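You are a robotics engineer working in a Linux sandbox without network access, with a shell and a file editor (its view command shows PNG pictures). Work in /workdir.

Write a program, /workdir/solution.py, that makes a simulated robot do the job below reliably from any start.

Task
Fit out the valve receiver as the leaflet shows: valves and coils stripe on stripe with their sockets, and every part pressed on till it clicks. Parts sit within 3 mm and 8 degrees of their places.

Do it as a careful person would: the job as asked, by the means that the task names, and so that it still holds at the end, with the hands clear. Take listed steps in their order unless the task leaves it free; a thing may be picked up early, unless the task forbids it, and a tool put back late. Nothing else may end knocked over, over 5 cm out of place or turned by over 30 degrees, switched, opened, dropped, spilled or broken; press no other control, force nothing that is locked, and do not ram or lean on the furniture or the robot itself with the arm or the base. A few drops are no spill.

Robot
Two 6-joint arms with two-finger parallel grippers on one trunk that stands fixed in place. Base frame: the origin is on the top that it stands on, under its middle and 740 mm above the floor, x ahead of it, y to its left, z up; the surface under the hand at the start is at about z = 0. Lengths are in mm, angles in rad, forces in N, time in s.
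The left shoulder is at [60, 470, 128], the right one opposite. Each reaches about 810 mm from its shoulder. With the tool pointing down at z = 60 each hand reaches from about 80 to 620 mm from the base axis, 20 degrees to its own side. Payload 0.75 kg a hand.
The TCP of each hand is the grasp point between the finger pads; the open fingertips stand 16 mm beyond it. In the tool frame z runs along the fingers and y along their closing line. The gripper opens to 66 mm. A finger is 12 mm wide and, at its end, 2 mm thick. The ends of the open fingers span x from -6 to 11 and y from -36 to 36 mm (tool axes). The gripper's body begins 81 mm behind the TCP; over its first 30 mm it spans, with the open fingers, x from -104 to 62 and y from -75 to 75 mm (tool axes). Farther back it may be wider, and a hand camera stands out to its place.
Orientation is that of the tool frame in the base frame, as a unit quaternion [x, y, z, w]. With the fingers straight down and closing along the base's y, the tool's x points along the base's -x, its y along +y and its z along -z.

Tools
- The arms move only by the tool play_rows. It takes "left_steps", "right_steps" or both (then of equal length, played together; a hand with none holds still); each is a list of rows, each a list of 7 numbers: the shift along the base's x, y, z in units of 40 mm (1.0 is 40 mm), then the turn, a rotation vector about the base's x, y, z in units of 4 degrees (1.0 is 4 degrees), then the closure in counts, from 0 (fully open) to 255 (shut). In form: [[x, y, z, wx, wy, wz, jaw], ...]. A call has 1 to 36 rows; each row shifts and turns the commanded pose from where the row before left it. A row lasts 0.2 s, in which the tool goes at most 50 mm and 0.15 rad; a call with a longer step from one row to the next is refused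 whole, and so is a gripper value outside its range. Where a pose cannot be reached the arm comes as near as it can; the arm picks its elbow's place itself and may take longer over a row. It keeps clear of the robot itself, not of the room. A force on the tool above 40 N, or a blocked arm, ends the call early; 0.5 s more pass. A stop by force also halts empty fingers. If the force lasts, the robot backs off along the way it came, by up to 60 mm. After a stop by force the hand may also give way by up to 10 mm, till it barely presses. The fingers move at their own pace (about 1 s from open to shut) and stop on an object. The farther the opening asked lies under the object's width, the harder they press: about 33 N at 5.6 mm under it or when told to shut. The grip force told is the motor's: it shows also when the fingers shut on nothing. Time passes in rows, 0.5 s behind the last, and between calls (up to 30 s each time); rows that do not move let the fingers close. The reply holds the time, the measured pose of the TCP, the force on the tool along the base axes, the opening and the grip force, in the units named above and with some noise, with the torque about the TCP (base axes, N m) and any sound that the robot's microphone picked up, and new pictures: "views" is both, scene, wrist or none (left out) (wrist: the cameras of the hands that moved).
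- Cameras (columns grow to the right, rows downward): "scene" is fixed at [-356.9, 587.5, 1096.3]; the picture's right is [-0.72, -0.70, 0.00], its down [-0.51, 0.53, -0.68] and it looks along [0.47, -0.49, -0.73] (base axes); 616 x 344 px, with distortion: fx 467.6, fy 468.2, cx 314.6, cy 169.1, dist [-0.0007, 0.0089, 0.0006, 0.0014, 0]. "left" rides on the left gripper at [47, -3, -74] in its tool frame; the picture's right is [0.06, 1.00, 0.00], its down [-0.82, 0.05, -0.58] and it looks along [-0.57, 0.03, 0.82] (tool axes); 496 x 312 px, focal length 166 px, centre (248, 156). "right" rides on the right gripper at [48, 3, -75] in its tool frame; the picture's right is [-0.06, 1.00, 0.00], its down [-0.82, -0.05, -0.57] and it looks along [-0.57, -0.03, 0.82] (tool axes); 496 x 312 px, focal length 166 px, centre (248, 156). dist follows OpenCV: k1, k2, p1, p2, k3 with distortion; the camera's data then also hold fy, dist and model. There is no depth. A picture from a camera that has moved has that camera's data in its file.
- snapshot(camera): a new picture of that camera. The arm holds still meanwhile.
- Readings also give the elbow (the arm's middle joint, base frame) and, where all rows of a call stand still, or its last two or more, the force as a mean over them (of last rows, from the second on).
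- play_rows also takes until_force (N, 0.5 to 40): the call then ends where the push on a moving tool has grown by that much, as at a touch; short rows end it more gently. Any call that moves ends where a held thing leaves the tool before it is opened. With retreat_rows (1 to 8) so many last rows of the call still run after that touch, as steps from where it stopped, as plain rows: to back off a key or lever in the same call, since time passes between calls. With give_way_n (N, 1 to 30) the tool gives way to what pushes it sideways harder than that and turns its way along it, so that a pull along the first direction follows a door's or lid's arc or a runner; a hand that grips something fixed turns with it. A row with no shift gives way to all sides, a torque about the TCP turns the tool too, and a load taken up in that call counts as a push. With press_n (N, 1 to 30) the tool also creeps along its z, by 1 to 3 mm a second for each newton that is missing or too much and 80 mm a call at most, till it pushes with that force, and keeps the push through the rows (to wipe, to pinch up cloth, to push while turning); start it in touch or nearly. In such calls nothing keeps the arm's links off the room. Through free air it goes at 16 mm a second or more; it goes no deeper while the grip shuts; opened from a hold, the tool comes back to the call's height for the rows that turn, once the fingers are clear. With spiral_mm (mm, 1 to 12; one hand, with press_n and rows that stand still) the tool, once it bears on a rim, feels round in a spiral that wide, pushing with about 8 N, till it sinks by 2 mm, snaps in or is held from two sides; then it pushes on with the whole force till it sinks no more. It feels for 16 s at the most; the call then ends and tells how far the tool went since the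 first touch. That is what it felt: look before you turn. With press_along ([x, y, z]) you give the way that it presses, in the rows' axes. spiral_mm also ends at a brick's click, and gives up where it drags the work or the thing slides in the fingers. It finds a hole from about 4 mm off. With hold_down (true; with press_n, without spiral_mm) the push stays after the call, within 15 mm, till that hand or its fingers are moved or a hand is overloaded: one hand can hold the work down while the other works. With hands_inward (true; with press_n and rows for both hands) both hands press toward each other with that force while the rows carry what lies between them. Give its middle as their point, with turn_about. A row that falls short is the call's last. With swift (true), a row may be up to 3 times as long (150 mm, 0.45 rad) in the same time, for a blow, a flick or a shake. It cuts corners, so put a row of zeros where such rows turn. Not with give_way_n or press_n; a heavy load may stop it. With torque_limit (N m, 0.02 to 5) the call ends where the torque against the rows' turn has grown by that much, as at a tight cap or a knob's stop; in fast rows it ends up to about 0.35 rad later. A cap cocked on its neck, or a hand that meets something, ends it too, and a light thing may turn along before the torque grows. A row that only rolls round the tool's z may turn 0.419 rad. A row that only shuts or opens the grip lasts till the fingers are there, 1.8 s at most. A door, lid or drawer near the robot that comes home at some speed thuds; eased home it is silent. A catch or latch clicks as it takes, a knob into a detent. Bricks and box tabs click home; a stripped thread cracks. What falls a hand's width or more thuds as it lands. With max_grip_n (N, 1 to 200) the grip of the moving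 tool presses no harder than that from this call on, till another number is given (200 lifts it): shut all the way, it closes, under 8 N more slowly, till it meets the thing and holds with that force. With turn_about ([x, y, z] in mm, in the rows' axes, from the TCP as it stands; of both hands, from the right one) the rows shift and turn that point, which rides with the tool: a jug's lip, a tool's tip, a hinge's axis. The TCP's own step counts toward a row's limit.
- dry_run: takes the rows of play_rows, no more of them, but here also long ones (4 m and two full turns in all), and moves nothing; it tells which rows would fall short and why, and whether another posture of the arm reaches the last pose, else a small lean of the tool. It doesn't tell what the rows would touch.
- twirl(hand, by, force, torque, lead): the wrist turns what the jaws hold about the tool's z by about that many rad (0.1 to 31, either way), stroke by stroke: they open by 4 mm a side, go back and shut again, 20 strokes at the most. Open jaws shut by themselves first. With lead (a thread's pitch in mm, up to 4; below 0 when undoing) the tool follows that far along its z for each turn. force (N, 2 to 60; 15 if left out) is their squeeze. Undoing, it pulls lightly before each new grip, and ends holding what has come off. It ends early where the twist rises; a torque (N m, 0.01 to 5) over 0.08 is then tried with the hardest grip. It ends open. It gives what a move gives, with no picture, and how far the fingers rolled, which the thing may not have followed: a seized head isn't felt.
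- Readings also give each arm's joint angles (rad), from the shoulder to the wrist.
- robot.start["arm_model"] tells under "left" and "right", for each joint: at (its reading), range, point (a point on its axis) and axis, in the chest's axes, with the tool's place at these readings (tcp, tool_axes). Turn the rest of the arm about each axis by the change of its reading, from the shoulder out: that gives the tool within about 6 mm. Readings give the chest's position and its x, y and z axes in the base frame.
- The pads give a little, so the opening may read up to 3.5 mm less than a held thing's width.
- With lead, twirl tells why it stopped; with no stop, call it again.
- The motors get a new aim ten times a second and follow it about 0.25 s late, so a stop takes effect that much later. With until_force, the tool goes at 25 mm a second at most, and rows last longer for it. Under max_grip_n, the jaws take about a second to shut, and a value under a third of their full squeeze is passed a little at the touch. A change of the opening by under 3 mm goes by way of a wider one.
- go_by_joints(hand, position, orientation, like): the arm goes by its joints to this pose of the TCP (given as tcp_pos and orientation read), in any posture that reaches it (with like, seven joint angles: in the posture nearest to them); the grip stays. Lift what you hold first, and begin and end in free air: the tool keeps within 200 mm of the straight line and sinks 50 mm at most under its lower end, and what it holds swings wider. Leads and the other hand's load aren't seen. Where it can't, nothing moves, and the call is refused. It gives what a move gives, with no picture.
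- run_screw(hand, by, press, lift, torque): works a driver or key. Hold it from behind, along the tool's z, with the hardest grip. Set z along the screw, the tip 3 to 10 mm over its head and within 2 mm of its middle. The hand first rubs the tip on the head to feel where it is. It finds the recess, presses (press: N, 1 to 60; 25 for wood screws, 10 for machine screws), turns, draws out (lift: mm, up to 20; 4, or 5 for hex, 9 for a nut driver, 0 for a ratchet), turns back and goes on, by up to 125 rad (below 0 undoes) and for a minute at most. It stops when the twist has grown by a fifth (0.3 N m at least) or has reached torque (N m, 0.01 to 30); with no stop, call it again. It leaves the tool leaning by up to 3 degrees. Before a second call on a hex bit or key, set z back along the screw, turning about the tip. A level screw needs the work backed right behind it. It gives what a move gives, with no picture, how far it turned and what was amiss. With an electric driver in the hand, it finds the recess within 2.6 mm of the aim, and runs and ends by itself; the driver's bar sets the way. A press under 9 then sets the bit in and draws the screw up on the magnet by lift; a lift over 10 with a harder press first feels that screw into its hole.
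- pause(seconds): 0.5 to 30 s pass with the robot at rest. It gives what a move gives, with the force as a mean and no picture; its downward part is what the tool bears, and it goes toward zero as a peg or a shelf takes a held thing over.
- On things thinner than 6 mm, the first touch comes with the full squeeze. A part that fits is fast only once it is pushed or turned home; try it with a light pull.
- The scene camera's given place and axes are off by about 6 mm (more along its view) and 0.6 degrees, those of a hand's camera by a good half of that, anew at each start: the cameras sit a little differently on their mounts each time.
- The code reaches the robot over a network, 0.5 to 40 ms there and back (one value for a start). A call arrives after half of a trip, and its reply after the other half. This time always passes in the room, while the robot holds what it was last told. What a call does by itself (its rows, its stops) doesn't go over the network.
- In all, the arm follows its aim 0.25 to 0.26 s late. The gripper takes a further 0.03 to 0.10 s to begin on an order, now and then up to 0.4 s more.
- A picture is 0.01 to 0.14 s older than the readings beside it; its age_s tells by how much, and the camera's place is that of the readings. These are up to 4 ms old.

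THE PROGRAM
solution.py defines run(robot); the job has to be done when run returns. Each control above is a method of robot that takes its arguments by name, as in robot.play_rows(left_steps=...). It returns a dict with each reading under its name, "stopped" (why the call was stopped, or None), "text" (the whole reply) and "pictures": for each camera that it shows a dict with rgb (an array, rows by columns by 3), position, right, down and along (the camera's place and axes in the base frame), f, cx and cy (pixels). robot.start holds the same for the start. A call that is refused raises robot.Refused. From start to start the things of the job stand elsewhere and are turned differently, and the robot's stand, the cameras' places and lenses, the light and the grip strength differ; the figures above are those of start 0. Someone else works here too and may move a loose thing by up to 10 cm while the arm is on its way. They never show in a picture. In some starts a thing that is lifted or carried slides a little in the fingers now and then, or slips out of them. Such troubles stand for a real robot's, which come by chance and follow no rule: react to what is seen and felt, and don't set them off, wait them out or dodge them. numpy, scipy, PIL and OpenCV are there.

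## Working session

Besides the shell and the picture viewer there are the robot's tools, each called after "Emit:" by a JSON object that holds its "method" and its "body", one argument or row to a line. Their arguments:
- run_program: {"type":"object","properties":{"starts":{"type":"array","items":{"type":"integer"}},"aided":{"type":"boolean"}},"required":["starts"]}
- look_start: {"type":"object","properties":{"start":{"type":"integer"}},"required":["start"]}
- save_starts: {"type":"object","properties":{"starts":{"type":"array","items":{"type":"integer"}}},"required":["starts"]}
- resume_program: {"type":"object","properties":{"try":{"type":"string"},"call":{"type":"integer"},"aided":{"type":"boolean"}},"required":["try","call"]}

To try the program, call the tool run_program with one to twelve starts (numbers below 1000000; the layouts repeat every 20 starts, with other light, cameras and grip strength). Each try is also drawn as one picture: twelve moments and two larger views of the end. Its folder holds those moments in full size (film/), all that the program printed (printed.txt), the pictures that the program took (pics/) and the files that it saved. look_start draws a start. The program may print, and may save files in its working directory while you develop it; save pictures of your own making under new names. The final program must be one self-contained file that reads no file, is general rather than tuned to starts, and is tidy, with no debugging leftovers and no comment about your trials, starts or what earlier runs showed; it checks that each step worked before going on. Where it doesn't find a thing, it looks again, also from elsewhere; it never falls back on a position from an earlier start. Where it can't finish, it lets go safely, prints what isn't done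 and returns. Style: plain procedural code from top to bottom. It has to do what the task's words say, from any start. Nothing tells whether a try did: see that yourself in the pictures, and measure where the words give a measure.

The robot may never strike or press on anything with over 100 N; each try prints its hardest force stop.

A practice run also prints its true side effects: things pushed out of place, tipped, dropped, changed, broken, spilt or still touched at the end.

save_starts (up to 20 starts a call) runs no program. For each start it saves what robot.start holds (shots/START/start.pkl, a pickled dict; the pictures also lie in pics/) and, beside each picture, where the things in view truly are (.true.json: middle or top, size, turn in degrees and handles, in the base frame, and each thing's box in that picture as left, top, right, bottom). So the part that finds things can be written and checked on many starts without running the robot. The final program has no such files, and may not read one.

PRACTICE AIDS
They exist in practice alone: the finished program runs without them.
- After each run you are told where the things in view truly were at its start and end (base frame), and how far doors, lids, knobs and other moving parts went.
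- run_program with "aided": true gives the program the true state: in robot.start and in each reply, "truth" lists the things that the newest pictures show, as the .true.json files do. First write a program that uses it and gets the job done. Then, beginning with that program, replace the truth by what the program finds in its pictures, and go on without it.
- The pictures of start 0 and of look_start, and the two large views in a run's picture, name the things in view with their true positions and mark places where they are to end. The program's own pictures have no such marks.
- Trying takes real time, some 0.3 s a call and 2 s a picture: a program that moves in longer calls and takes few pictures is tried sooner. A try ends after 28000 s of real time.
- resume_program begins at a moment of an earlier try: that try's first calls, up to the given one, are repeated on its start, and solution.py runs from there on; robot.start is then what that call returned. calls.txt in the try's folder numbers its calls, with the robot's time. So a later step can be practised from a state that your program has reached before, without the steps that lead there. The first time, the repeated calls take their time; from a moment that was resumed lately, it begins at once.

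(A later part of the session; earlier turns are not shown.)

```bash
cd /workdir; cat src/70_handling.py
```

```text
# ---------------------------------------------------------------- picking up, putting down and pressing home

TOUCH, STEADY_PULL = 6.0, 26.0
# where to try for a hole next, forwards and sideways from where it is seen
SEARCH = ((0, 0), (0, 0), (2.5, 0), (-2.5, 0), (0, 1.5), (0, -1.5))


def note(*words):
    pass


def offset(hand, aim):
    """How the held part, or else the tool, lies against where the tool's pose aim would put it."""
    return difference(tool(hand) @ hand.grip, aim @ hand.grip)


def come_down(hand, goal, tolerance, sway=5.0):
    """Brings the tool over goal within the tolerance, a little above it. Tells whether that worked."""
    for attempt in range(6):
        if not swoop(hand, raised(goal, 4 if attempt else 8), sway):
            return False
        off = offset(hand, goal)
        note("swoop", off[3:], np.degrees(off[:3]), hand.idle)
        if max(np.hypot(*off[3:5]) / tolerance, off[5] / 14, np.linalg.norm(off[:3]) / 0.03) < 1 + 0.2 * attempt:
            return True
    return False


def lower(hand, goal, slack):
    """Goes on down to within slack of goal's height, unless something bears the hand. Returns the height left."""
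    above, stalls = offset(hand, goal)[5], 0
    for _ in range(14):
        if above < slack or stalls > 4:
            break
        if above > 28:
            step = 12
            slide(hand, raised(goal, above - step), 6.0)
        else:
            step = np.clip(0.8 * above, 2.5, 6)
            nudge(hand, [move(-UP * step / 2)] * 2 + [STILL])
        before, above = above, offset(hand, goal)[5]
        stalls += before - above < 0.3
        note("lower", offset(hand, goal)[3:], push(hand))
        if push(hand) > TOUCH and before - above < 0.6 * step or world.reading["stopped"]:
            break
    return above


def rock(hand, step, radius, twist):
    """Nudges the held part by step while its foot goes round a circle and it twists about the upright."""
    a = np.radians(np.arange(0, 360, 60))
    circle = np.c_[0 * a, 0 * a, twist * np.sin(a), radius * np.cos(a), radius * np.sin(a), 0 * a]
    nudge(hand, np.diff(np.vstack([STILL, circle, STILL]), axis=0) + step / 7,
          turn_about=list(tool(hand)[:3, :3] @ hand.grip[:3, 3]))


def bearing(hand, force):
    """The step about the held part's foot by which the soft arm pulls it upwards with this much more force."""
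    slope = jacobian(hand.side, read_joints(hand))
    slope[3:] += np.cross(slope[:3].T, tool(hand)[:3, :3] @ hand.grip[:3, 3]).T
    return slope @ (slope[5] * force / JOINT_STIFFNESS)


def bear(hand, start, force, radius):
    """Pulls upwards with this much more force while keeping the part in line with start. Returns the step made."""
    step = bearing(hand, force) - 0.4 * offset(hand, start) * [1, 1, 1, 1, 1, 0]
    rock(hand, step, radius, 0.025 * radius)
    return step


def feel_in(hand, aim, inside):
    """Lowers the held part, and rubs it round lightly if it is borne too soon. Tells whether it got below inside."""
    lower(hand, aim, min(inside - 2, 4))
    for rub in range(3):
        off = offset(hand, aim)
        if off[5] < inside or off[5] > 28 or world.clicked:
            break
        step = bearing(hand, np.clip(push(hand) - TOUCH - 1, -3, 3)) - off * [0.5, 0.5, 0, 0.7, 0.7, 0]
        rock(hand, step, 2 + rub, 0.07 + 0.035 * rub)
        note("rub", offset(hand, aim)[3:], np.degrees(offset(hand, aim)[:3]), push(hand))
    return offset(hand, aim)[5] < inside


def push_home(hand, force, radius):
    """Rocks the part down until it clicks or the push is this hard, and eases off again."""
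    start, strain = tool(hand), 0
    for _ in range(7):
        if world.clicked or push(hand) > force or offset(hand, start)[5] < -12 or world.reading["stopped"]:
            break
        strain += bear(hand, start, -3.5, radius)
        note("push", offset(hand, start)[3:], np.degrees(offset(hand, start)[:3]), push(hand))
    if push(hand) > TOUCH / 2:
        ease = offset(hand, start) - strain + bearing(hand, 2)
        rock(hand, ease / max(ease[5] / bearing(hand, push(hand) + 3)[5], 1), 0, 0)


def shift_up(hand, height):
    """Moves the opened fingers this far up along the part."""
    start = tool(hand)
    for _ in range(5):
        if offset(hand, start)[5] < height:
            bear(hand, start, 3, 0)


def press_on(hand, aim):
    """Pushes the part home, taking a fresh grip after each push; a low grip is moved up, as the fingertips may rest on
    the socket. Tells whether the part clicked and stayed so when let go."""
    seated, width = aim @ hand.grip, opening(hand) + 6.5
    for force in (12, 15, 20):
        push_home(hand, force, 1.5)
        set_opening(hand, width)
        note("opened", offset(hand, aim)[3:], world.clicked)
        if world.clicked:
            return True
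        if apply(inverse(seated) @ tool(hand), PAD)[2] < hand.held.kind.best_height + 1:
            shift_up(hand, 3)
            note("shifted", offset(hand, aim)[3:])
        set_opening(hand, 0)
        hand.grip = inverse(tool(hand)) @ seated
        if opening(hand) < width - 12:
            break
    return False


def lift_off(hand):
    """Draws the gripped part upwards, and if it is caught, out with a steady pull that is too weak to lift the board.
    Tells whether it came free."""
    start, strain = tool(hand), move(20 * UP)
    nudge(hand, [strain / 2] * 2 + [STILL])
    for _ in range(22):
        note("lift", offset(hand, start)[3:], push(hand))
        if offset(hand, start)[5] > 4 and push(hand) > -13 or world.reading["stopped"]:
            return True
        strain += bear(hand, start, np.clip(push(hand) + STEADY_PULL, -8, 8), 0)
        if push(hand) < 6 - STEADY_PULL:
            take_reply(robot.pause(seconds=8))
    rock(hand, offset(hand, start) - strain, 0, 0)
    return False


def roomiest(ground, kind, m, width):
    """The opening, and the tool's pose at or just above m, that leave the fingers the most room."""
    options = [(min(width + more, FULL_OPENING), raised(m, lift * kind.bite), penalty + 3 * lift + 40 * (lift > 0.5))
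               for more, penalty in ((32, 0), (WIDE, 0.7), (12, 2.2), (NARROW, 5))
               for lift in (0, 0.15, 0.3, 0.45, 0.8)]
    costs = np.array([ROOM_COST[hand_room(ground, goal, gap)] + penalty for gap, goal, penalty in options])
    return options[costs.argmin() if costs.min() < NEVER else -2][:2]


def look_before(hand, ground, m):
    """Takes the open hand to where its camera overlooks the grasp m. Tells whether it got there."""
    poses = [raised(m @ shift(10, 0, -back), lift) for lift in (0, 25, 50) for back in (60, 85)]
    poses = np.concatenate([poses, tool_at(hand, ladder(hand, joints_for(hand, m))[3:])])
    good = (leeway(joints_for(hand, poses)) > 0.01) & (hand_room(ground, poses, FULL_OPENING) >= 4)
    hand.jaw = 0.0
    return good.any() and travel(hand, ground, poses[good.argmax()])


def still_there(part, hand):
    """Looks at the part. Tells whether it lies about as it was thought to."""
    before = part.pose
    part.lost = not see_part(part, look(hand)) and not part.trusted
    change = difference(part.pose, before)
    note("seen", change[3:], np.degrees(change[:3]), "stripe", part.evidence.max(), np.degrees(part.stripe), part.ends)
    return not part.lost and np.linalg.norm(change[3:]) < 9 and np.linalg.norm(change[:3]) < 0.3


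def let_go(hand, width, away=None):
    """Opens the fingers and lifts the hand clear, by way of the pose away if one is given."""
    part = hand.held
    set_opening(hand, width)
    hand.held, hand.grip, part.hand, part.views = None, np.eye(4), None, []
    if away is not None:
        slide(hand, away, 8.0)
    rise(hand, terrain())


def lose(hand):
    """Lets go of a part that has slipped out of the fingers or will not stay as it is, to be looked for."""
    part = hand.held
    part.pose, part.lost = tool(hand) @ hand.grip, True
    part.pose[2, 3] = 0
    let_go(hand, FULL_OPENING)


def slipped(hand):
    narrowest = min(2 * hand.held.kind.lying, *(width for _, width in hand.held.kind.holds))
    return opening(hand) < 0.4 * narrowest or world.reading[hand.side + "_grasp_force"] < 8


def check_grip(hand):
    """Looks how the part lies in the fingers. Returns the view, or None if the part has slipped out."""
    view = look(hand)
    if slipped(hand):
        lose(hand)
        return None
    view.shows_part = see_grip(hand, view)
    note("grip", view.quality, opening(hand), hand.grip[:3, 3], hand.grip[:3, 2], "stripe", hand.held.evidence.max(), np.degrees(hand.held.stripe))
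    return view


def pick_up(part, choice):
    """Grips the part and lifts it; one that is hemmed in may stay askew until then. Tells whether it hangs squarely in
    the fingers."""
    hand, ground = choice.hand, terrain([part])
    width, goal = roomiest(ground, part.kind, part.pose @ choice.approach, choice.passing)
    hand.jaw = jaw_count(width)
    if not travel(hand, terrain(), raised(goal, 28)) or not still_there(part, hand):
        return False
    width, goal = roomiest(ground, part.kind, part.pose @ choice.approach, choice.passing)
    hand.jaw, part.trusted = jaw_count(width), False
    note("pick", "open", width, "pose", part.pose[:3, 3], part.pose[:3, 2])
    sway = 5 if lies(part.pose) else np.clip((width - choice.passing) / 2 - 5, 0, 5)
    near = come_down(hand, goal, 1.8, sway) or (np.abs(offset(hand, goal)[3:]) < [3, 3, 10]).all()
    if not near or lower(hand, goal, 1) + (goal - part.pose @ choice.approach)[2, 3] > 1 + 0.9 * part.kind.bite:
        rise(hand, terrain())
        return False
    grip = inverse(choice.grasp) @ choice.approach @ inverse(tool(hand)) @ part.pose
    set_opening(hand, 0)
    hand.held, part.hand = part, hand
    hand.grip = shift(0, -apply(grip, apply(choice.grasp, PAD) * UP)[1], 0) @ grip
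    note("shut", opening(hand), "expected", choice.width)
    widest = choice.passing if part.failures and lies(part.pose) else choice.width
    if not choice.width - 6 < opening(hand) < widest + 4 or not lift_off(hand):
        let_go(hand, width)
        return False
    rise(hand, ground)
    if opening(hand) > choice.width + 4:
        lay_aside(hand)
        return False
    return check_grip(hand) is not None


def line_up(hand, ground, view, poses, entry, tolerance):
    """Brings the held part just over the nearest of these poses. Returns the tool's pose that would put it there, going
    by the view, or None if it cannot be done."""
    nearest = poses[((tool(hand) @ hand.grip)[:3, :3] * poses[:, :3, :3]).sum((1, 2)).argmax()]
    aim = tool_at(hand, view.joints) @ inverse(frame_of(view, True)) @ nearest @ inverse(hand.grip)
    free = hand_room(ground, raised(aim, 6), opening(hand)) > 0 and leeway(joints_for(hand, aim)) > -0.02
    note("line up", aim, free)
    sure = view.shows_part or not entry
    return aim if free and sure and come_down(hand, raised(aim, entry + 2), tolerance) else None


def put_down(hand, ground, m):
    """Sets the held part down in the pose m, which may be in a ring. Tells whether that worked."""
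    part, entry = hand.held, 0 if lies(m) else height_at(ground[..., 0], m[:3, 3]) - m[2, 3]
    if not travel(hand, ground, raised(m, entry + 24) @ inverse(hand.grip)):
        return False
    for _ in range(3):
        view = check_grip(hand)
        aim = view and line_up(hand, ground, view, m[None], entry, 1.5 if entry else 4)
        if aim is None:
            return False
        if (not entry or feel_in(hand, aim, 6)) and lower(hand, aim, 1) < (5 if entry else 9):
            note("down", offset(hand, aim)[3:], np.degrees(offset(hand, aim)[:3]), push(hand))
            part.pose = shift(*offset(hand, aim)[3:5] * (not entry), 0) @ m
            let_go(hand, roomiest(ground, part.kind, aim, part.kind.widest)[0])
            return True
        slide(hand, raised(aim, entry + 18), 8.0)
    return False


def lay_aside(hand):
    """Sets the held part down on any free place, however it lies in the fingers."""
    ground = terrain()
    points = np.vstack([apply(hand.grip, hand.held.kind.points), finger_points(FULL_OPENING)])
    for spot in free_spots(ground, 40, 10):
        for heading in (0, 45, -45, 90, -90):
            m = pose(leaning(heading, 0), spot + UP * points[:, 2].max())
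            if hand_room(ground, raised(m, 2), FULL_OPENING) > 2 and travel(hand, ground, raised(m, 20)):
                swoop(hand, raised(m, 12), 0)
                lower(hand, m, 1)
                return lose(hand)
    lose(hand)


def way_out(hand):
    """The opening, and the tool's pose a little up and back, by which the fingers leave the held part with the least
    risk of hooking it or of brushing a neighbour."""
    ground, m, options = terrain(), tool(hand), []
    own, others = placed(hand.held.pose, hand.held.kind.hull), part_solids()
    widths = max(opening(hand), hand.held.kind.widest + 7) + np.array([0, 4, 8, 13, 19, 26])
    for back in (0, 12, 24, 36, 48):
        step = back * np.cross(UP, m[:3, 1]) + (20 if back < 48 else 14) * UP
        path = pose(position=np.vstack([np.linspace(0, step, 9), np.linspace(step, step + 72 * UP, 13)])) @ m
        for width in np.minimum(widths, FULL_OPENING):
            points = apply(path, finger_points(width)).reshape(-1, 3)
            own_gap, gap = (distance(solids, points).reshape(len(path), -1).min(1) for solids in (own, others))
            risk = 30 * np.exp(-own_gap / 2.5) + 80 * np.exp(-gap / 4) + 20 * (hand_room(ground, path, width) < 2)
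            options.append((risk.mean() + 0.02 * back + NEVER * (line_path(hand, m, path[8]) is None), width, path[8]))
    return min(options, key=lambda option: option[0])[1:]


def leave_seated(hand, seated):
    """Lets go of the part that has been pressed home, and looks whether it stays in this pose."""
    part = hand.held
    part.pose = seated
    width, away = way_out(hand)
    note("way out", width, difference(away, tool(hand))[3:])
    let_go(hand, width, away)
    see_part(part, look(hand))
    note("left", difference(part.pose, seated)[3:], np.degrees(difference(part.pose, seated)[:3]))
    if np.linalg.norm(middle_of(part) - apply(seated, UP * part.kind.length / 2)) < 7:
        part.pose, part.seated = seated, True


def press_home(hand, ground, seat):
    """Fits the held part into its seat and lets go of it, or else keeps it in the hand."""
    part, kind, barred = hand.held, hand.held.kind, 0
    poses = seat_poses(part, seat) @ inverse(hand.grip)
    easiest = poses[fitting_cost([hand], ground, kind, poses, seat)[0].argmin()]
    if not travel(hand, ground, raised(easiest, kind.entry + 22)):
        return
    for forwards, sideways in SEARCH:
        view = check_grip(hand)
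        if view is None or kind.stripe and not stripe_seen(part):
            return
        across = tool(hand)[:3, 1] * [1, 1, 0]
        place = shift(*sideways * across + forwards * np.cross(across, UP)) @ seat
        aim = line_up(hand, ground, view, seat_poses(part, place), kind.entry, 1.0)
        if aim is None:
            return
        world.clicked = False
        seated = pose((aim @ hand.grip)[:3, :3], seat[:3, 3])
        if feel_in(hand, aim, min(kind.entry - 3.5, 7.5)) and not slipped(hand):
            if press_on(hand, aim):
                return leave_seated(hand, seated)
            if not lift_off(hand):
                return lose(hand)
        barred += offset(hand, aim)[5] > 60
        slide(hand, raised(aim, kind.entry + 18), 8.0)
        if barred == 2:  # only the closed end of a can is borne so high
            hand.grip = hand.grip @ end_for_end(kind)
            return


def choose_touch(kind, points, grounds):
    """The best way to set the shut fingertips on the first point and to take them through the others, each over its own
    ground: the cost, the hand and its first pose."""
    hands, leans = list(world.hands.values()), np.array([0, 8, 16, 25, 38])
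    poses = pose(leaning(HEADINGS[:, None], leans), points[:, None, None]) @ shift(-6, 0, -16)
    costs = 0.06 * leans + np.max([access_cost(hands, ground, kind, m, -NARROW, 52)
                                   for m, ground in zip(poses, grounds)], 0)
    index, heading, lean = np.unravel_index(costs.argmin(), costs.shape)
    return Record(cost=costs.min(), hand=hands[index], pose=poses[0, heading, lean])


def touch_down(touch):
    """Sets the shut fingertips down as chosen. Returns how far below that they met anything, or None if they do not get
    there."""
    hand, goal = touch.hand, touch.pose
    park(other_hand(hand), terrain())
    hand.jaw = jaw_count(2)
    if touch.cost >= NEVER or not travel(hand, terrain(), raised(goal, 40)):
        return None
    look(hand)
    if not come_down(hand, raised(goal, 4), 2.0):
        rise(hand, terrain())
        return None
    return 14 - lower(hand, raised(goal, -14), 1)


def press_again():
    """If a part was heard to pop out, presses on those that a hand was then near, until one clicks."""
    seated = [part for part in world.parts if part.seated]
    covered = [part.pose[:2, 3] for part in seated if part.kind.pins == 0]
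    bare = [part for part in seated if not part.kind.stripe
            or all(np.linalg.norm(part.pose[:2, 3] - place) > 5 for place in covered)]
    if world.latched < len(seated):
        bare.sort(key=lambda part: np.linalg.norm(world.last_pop[:, :2] - part.pose[:2, 3], axis=1).min())
    for part in bare[:6]:
        if world.latched >= sum(other.seated for other in seated):
            break
        touch = choose_touch(part.kind, apply(part.pose, [UP * part.kind.length]), [terrain([part])])
        sunk = touch_down(touch)
        if sunk is not None:
            world.clicked = world.latched >= len(seated)
            if sunk > 9:
                part.seated, part.lost = False, True
            else:
                push_home(touch.hand, 14, 0)
            note("again", part.kind.name, sunk, world.latched)
            rise(touch.hand, terrain())
    world.latched = sum(part.seated for part in seated)


def pushes(part, plan):
    """The ways to push a part over even ground with the shut fingertips: what that and taking it afterwards cost, how
    the fingertips go, and where they are set down."""
    grounds, middle = [terrain()] + [terrain([part])] * 4, middle_of(part)
    heights, points = grounds[1][..., 0], apply(part.pose, part.kind.points)
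    for way in SPINS[::2, :3, 0]:
        edge = 100 - min(cast(placed(part.pose, part.kind.hull), middle - 100 * way, way[None])[0][0], 100)
        for length, gap in ((26, 11), (26, 20), (46, 11), (46, 20)):
            start, steps = middle - (edge + gap) * way, np.linspace(0, way, 5)
            start[2] = height_at(heights, start) + 3.5
            touch = choose_touch(part.kind, start + (gap + length) * steps, grounds)
            if touch.cost < NEVER and start[2] < middle[2] + 3:
                moved = new_part(part.kind, shift(*length * way) @ part.pose)
                climb = (height_at(heights, points + length * steps[1:, None]) - points[:, 2]).max().clip(0)
                uneven = np.ptp(height_at(heights, middle + 1.2 * length * steps))
                cramped = len(MARGINS) - margins_kept(grounds[1], points + length * way, -2)
                cost = min(choose_grasp(moved, plan, grounds[1], True).cost, 100) + 3 * (climb + uneven) + cramped
                yield cost + touch.cost / 2 + 0.1 * gap, (gap + length - 3) * way, touch


def push_out(part, plan, limit):
    """Has a part that cannot be gripped looked at again or, if it is sure where it lies, pushes it to a better place
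    provided that this costs less than limit. Tells whether it did either."""
    if part.trusted or part.failures:
        cost, way, touch = min(pushes(part, plan), key=lambda option: option[0], default=(NEVER, None, None))
        note("drag", cost, way, touch and touch.pose)
        if cost + 10 * part.pushed >= limit:
            return False
        if touch_down(touch) is not None:
            nudge(touch.hand, [move(way / 16)] * 16 + [STILL, move(-5 * unit(way))], press_n=3, press_along=[0, 0, -1])
            rise(touch.hand, terrain())
        part.pushed += 1
    part.lost, part.failures = True, []
    return True
```

```bash
cd /workdir; cat src/90_run.py; diff -u bak/src_040/90_run.py src/90_run.py; diff -u bak/src_040/20_things.py src/20_things.py; diff -u bak/src_040/57_finding.py src/57_finding.py
```

```text
# ---------------------------------------------------------------- the job

STUCK = 70.0


def seat_of(step):
    _, place, height = STEPS[step]
    return world.board @ pose(rz(-np.pi / 2), (*place, height))


def steps_for(part):
    return [step for step, (name, _, _) in enumerate(STEPS) if name == part.kind.name]


def loose_parts():
    return [part for part in world.parts if not part.seated and not part.lost]


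def carry_on(hand, plan, may_fit):
    """Brings the held part to its seat or, failing that, to a resting place."""
    part = hand.held
    if abs(wrap(part.stripe - plan.stripe)) > 0.2:
        plan = make_plan(part, plan.seat, plan.ground)
    for _ in range(5):
        target = choose_target(hand, plan, may_fit and (stripe_seen(part) or not part.kind.stripe))
        note("target", target.cost, target.fits, target.pose[:3, 3], target.pose[:3, 2])
        if target.cost >= NEVER:
            break
        if target.fits:
            press_home(hand, terrain(), plan.seat)
            may_fit = False
        elif not put_down(hand, terrain(), target.pose):
            plan.resting[np.linalg.norm(plan.rests[:, :3, 3] - target.pose[:3, 3], axis=1) < 1] += 20
        if not hand.held or check_grip(hand) is None:
            return
    lay_aside(hand)


def move_part(part, plan, may_fit):
    """Picks the part up once, and fits it or puts it down where it is better placed."""
    choice = choose_grasp(part, plan, terrain([part]), may_fit)
    hand = choice.hand
    note("choice", part.kind.name, choice.cost, hand.side, part.pose @ choice.approach, apply(choice.grasp, PAD)[2])
    park(other_hand(hand), terrain())
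    if look_before(hand, terrain(), part.pose @ choice.approach):
        if not still_there(part, hand):
            return
        if may_fit and abs(wrap(part.stripe - plan.stripe)) > 0.2 and part.second_thoughts < 3:
            part.second_thoughts += 1
            return
        part.second_thoughts = 0
        if pick_up(part, choice):
            part.failures = []
            return carry_on(hand, plan, may_fit)
    part.failures.append((hand.side, choice.grasp))


def clear_ahead(step):
    """Moves those parts out that will be hard to get at once the parts before them are fitted."""
    for _ in range(5):
        find_lost()
        urgent, blocked = [], []
        for part in loose_parts():
            last = steps_for(part)[-1]
            fitted = [s for k in range(step, last) for s in placed(seat_of(k), KINDS[STEPS[k][0]].hull)]
            later = terrain([other for other in loose_parts() if steps_for(other)[-1] <= last], fitted)
            grasps = grasp_set(part.kind)
            if not fitted or access_cost(list(world.hands.values()), later, part.kind, part.pose @ grasps.poses,
                                         passing_width(part.kind, part.pose, grasps.width)).min() < 4:
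                continue
            plan = make_plan(part, seat_of(last), terrain([part], fitted))
            cost = choose_grasp(part, plan, terrain([part]), False).cost
            later_cost = choose_grasp(part, plan, later, True).cost
            if cost < min(later_cost - 3, NEVER):
                urgent.append((cost, part, plan))
            elif later_cost > STUCK:
                blocked.append((part, plan, choose_grasp(part, plan, terrain([part]), True).cost))
        note("early", len(urgent), len(blocked))
        cost, part, plan = min(urgent, key=lambda option: option[0], default=(NEVER, None, None))
        if part is None:
            if not any(make_room(part, plan, cost) or cost > STUCK and push_out(part, plan, STUCK)
                       for part, plan, cost in blocked):
                return
        elif len(part.failures) > 3 and push_out(part, plan, STUCK):
            continue
        elif cost < STUCK or not make_room(part, plan, cost):
            move_part(part, plan, False)


def make_room(part, plan, cost):
    """Moves a neighbour away if that makes the part much easier to take. Tells whether there was one."""
    place = part.pose[:3, 3]
    near = [other for other in loose_parts() if other is not part and np.linalg.norm(other.pose[:3, 3] - place) < 190]
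    near.sort(key=lambda other: np.linalg.norm(other.pose[:3, 3] - place))
    for group in [[other] for other in near] + [near]:
        if choose_grasp(part, plan, terrain([part] + group), True).cost < min(cost - 14, STUCK):
            for other in group:
                ground = terrain([other], [cone(place[0], place[1], 0, 100, 90, 90)])
                other_plan = make_plan(other, seat_of(steps_for(other)[-1]), ground)
                if choose_grasp(other, other_plan, terrain([other]), False).cost < STUCK:
                    note("make room")
                    move_part(other, other_plan, False)
                    return True
    return False


def is_done(step):
    return any(part.seated and step in steps_for(part) and np.linalg.norm((part.pose - seat_of(step))[:2, 3]) < 5
               for part in world.parts)


def fit_step(step):
    """Fits one part of the leaflet."""
    setbacks = 0
    for _ in range(24):
        if is_done(step) or setbacks > 4:
            return
        find_lost()
        for part in loose_parts():
            square_to_stripe(part)
        options = [(choose_grasp(part, plan, plan.ground, True).cost, part, plan) for part in loose_parts()
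                   if step in steps_for(part) for plan in [make_plan(part, seat_of(step), terrain([part]))]]
        cost, part, plan = min(options, key=lambda option: option[0], default=(NEVER, None, None))
        if part is None:
            setbacks += 2
            search_everywhere()
        elif cost > 30 and make_room(part, plan, cost):
            continue
        elif cost < NEVER and len(part.failures) < 4:
            move_part(part, plan, True)
        else:
            setbacks += 1
            if not push_out(part, plan, NEVER):
                part.lost, part.failures = True, []


def fit_out():
    """Takes the leaflet's steps in order. One that comes undone is next again, and one that fails is tried once more
    after the others. No can goes over an empty socket."""
    failures = [0] * len(STEPS)
    for _ in range(3 * len(STEPS)):
        undone = [step for step in range(len(STEPS)) if not is_done(step)]
        due = [step for step in undone if failures[step] < 2
               and all(STEPS[earlier][1] != STEPS[step][1] for earlier in undone if earlier < step)]
        if not due:
            return
        step = min(due, key=failures.__getitem__)
        clear_ahead(step)
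        note("STEP", step, STEPS[step][0])
        fit_step(step)
        failures[step] += not is_done(step)
        press_again()


def run(given_robot):
    global robot
    robot = given_robot
    take_reply(robot.start)
    try:
        if get_to_know_the_place():
            fit_out()
    except (robot.Refused, ValueError) as trouble:
        print("Stopped early:", trouble)
    for hand in world.hands.values():
        if hand.held:
            lay_aside(hand)
        park(hand, terrain())
    undone = [name for step, (name, _, _) in enumerate(STEPS) if not is_done(step)]
    print("Not fitted: " + ", ".join(undone) if undone else "Every part is pressed home.")
--- bak/src_040/90_run.py	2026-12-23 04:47:19.074778165 +0000
+++ src/90_run.py	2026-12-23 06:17:34.561522347 +0000
@@ -77,10 +77,14 @@
                 blocked.append((part, plan, choose_grasp(part, plan, terrain([part]), True).cost))
         note("early", len(urgent), len(blocked))
         cost, part, plan = min(urgent, key=lambda option: option[0], default=(NEVER, None, None))
-        if part and (cost < STUCK or not make_room(part, plan, cost)):
+        if part is None:
+            if not any(make_room(part, plan, cost) or cost > STUCK and push_out(part, plan, STUCK)
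+                       for part, plan, cost in blocked):
+                return
+        elif len(part.failures) > 3 and push_out(part, plan, STUCK):
+            continue
+        elif cost < STUCK or not make_room(part, plan, cost):
             move_part(part, plan, False)
-        elif not part and not any(make_room(*option) for option in blocked):
-            return
 
 
 def make_room(part, plan, cost):
@@ -124,12 +128,10 @@
             continue
         elif cost < NEVER and len(part.failures) < 4:
             move_part(part, plan, True)
-        elif part.trusted or part.failures:
-            setbacks += 1
-            drag_out(part)
         else:
             setbacks += 1
-            part.lost = True
+            if not push_out(part, plan, NEVER):
+                part.lost, part.failures = True, []
 
 
 def fit_out():
--- bak/src_040/20_things.py	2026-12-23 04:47:19.075110445 +0000
+++ src/20_things.py	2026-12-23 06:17:34.558483583 +0000
@@ -132,6 +132,6 @@
 def new_part(kind, m):
     """evidence: for a stripe at each degree round it. promise, ends: how sure its pose is, and which end is which."""
     return Record(kind=kind, pose=m, stripe=0.0, evidence=np.zeros(360), views=[], hand=None, seated=False,
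-                  lost=False, trusted=False, promise=0.0, ends=0.0, failures=[], second_thoughts=0)
+                  lost=False, trusted=False, promise=0.0, ends=0.0, failures=[], second_thoughts=0, pushed=0)
 
 
--- bak/src_040/57_finding.py	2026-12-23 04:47:19.074799285 +0000
+++ src/57_finding.py	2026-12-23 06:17:34.559062993 +0000
@@ -189,6 +189,7 @@
         if world.missing:
             search_everywhere()
         for found in world.parts[known:]:
+            found.pushed = part.pushed
             if np.linalg.norm(middle_of(found) - place) < 10:
                 found.trusted, found.failures = True, part.failures
         world.missing += others
```

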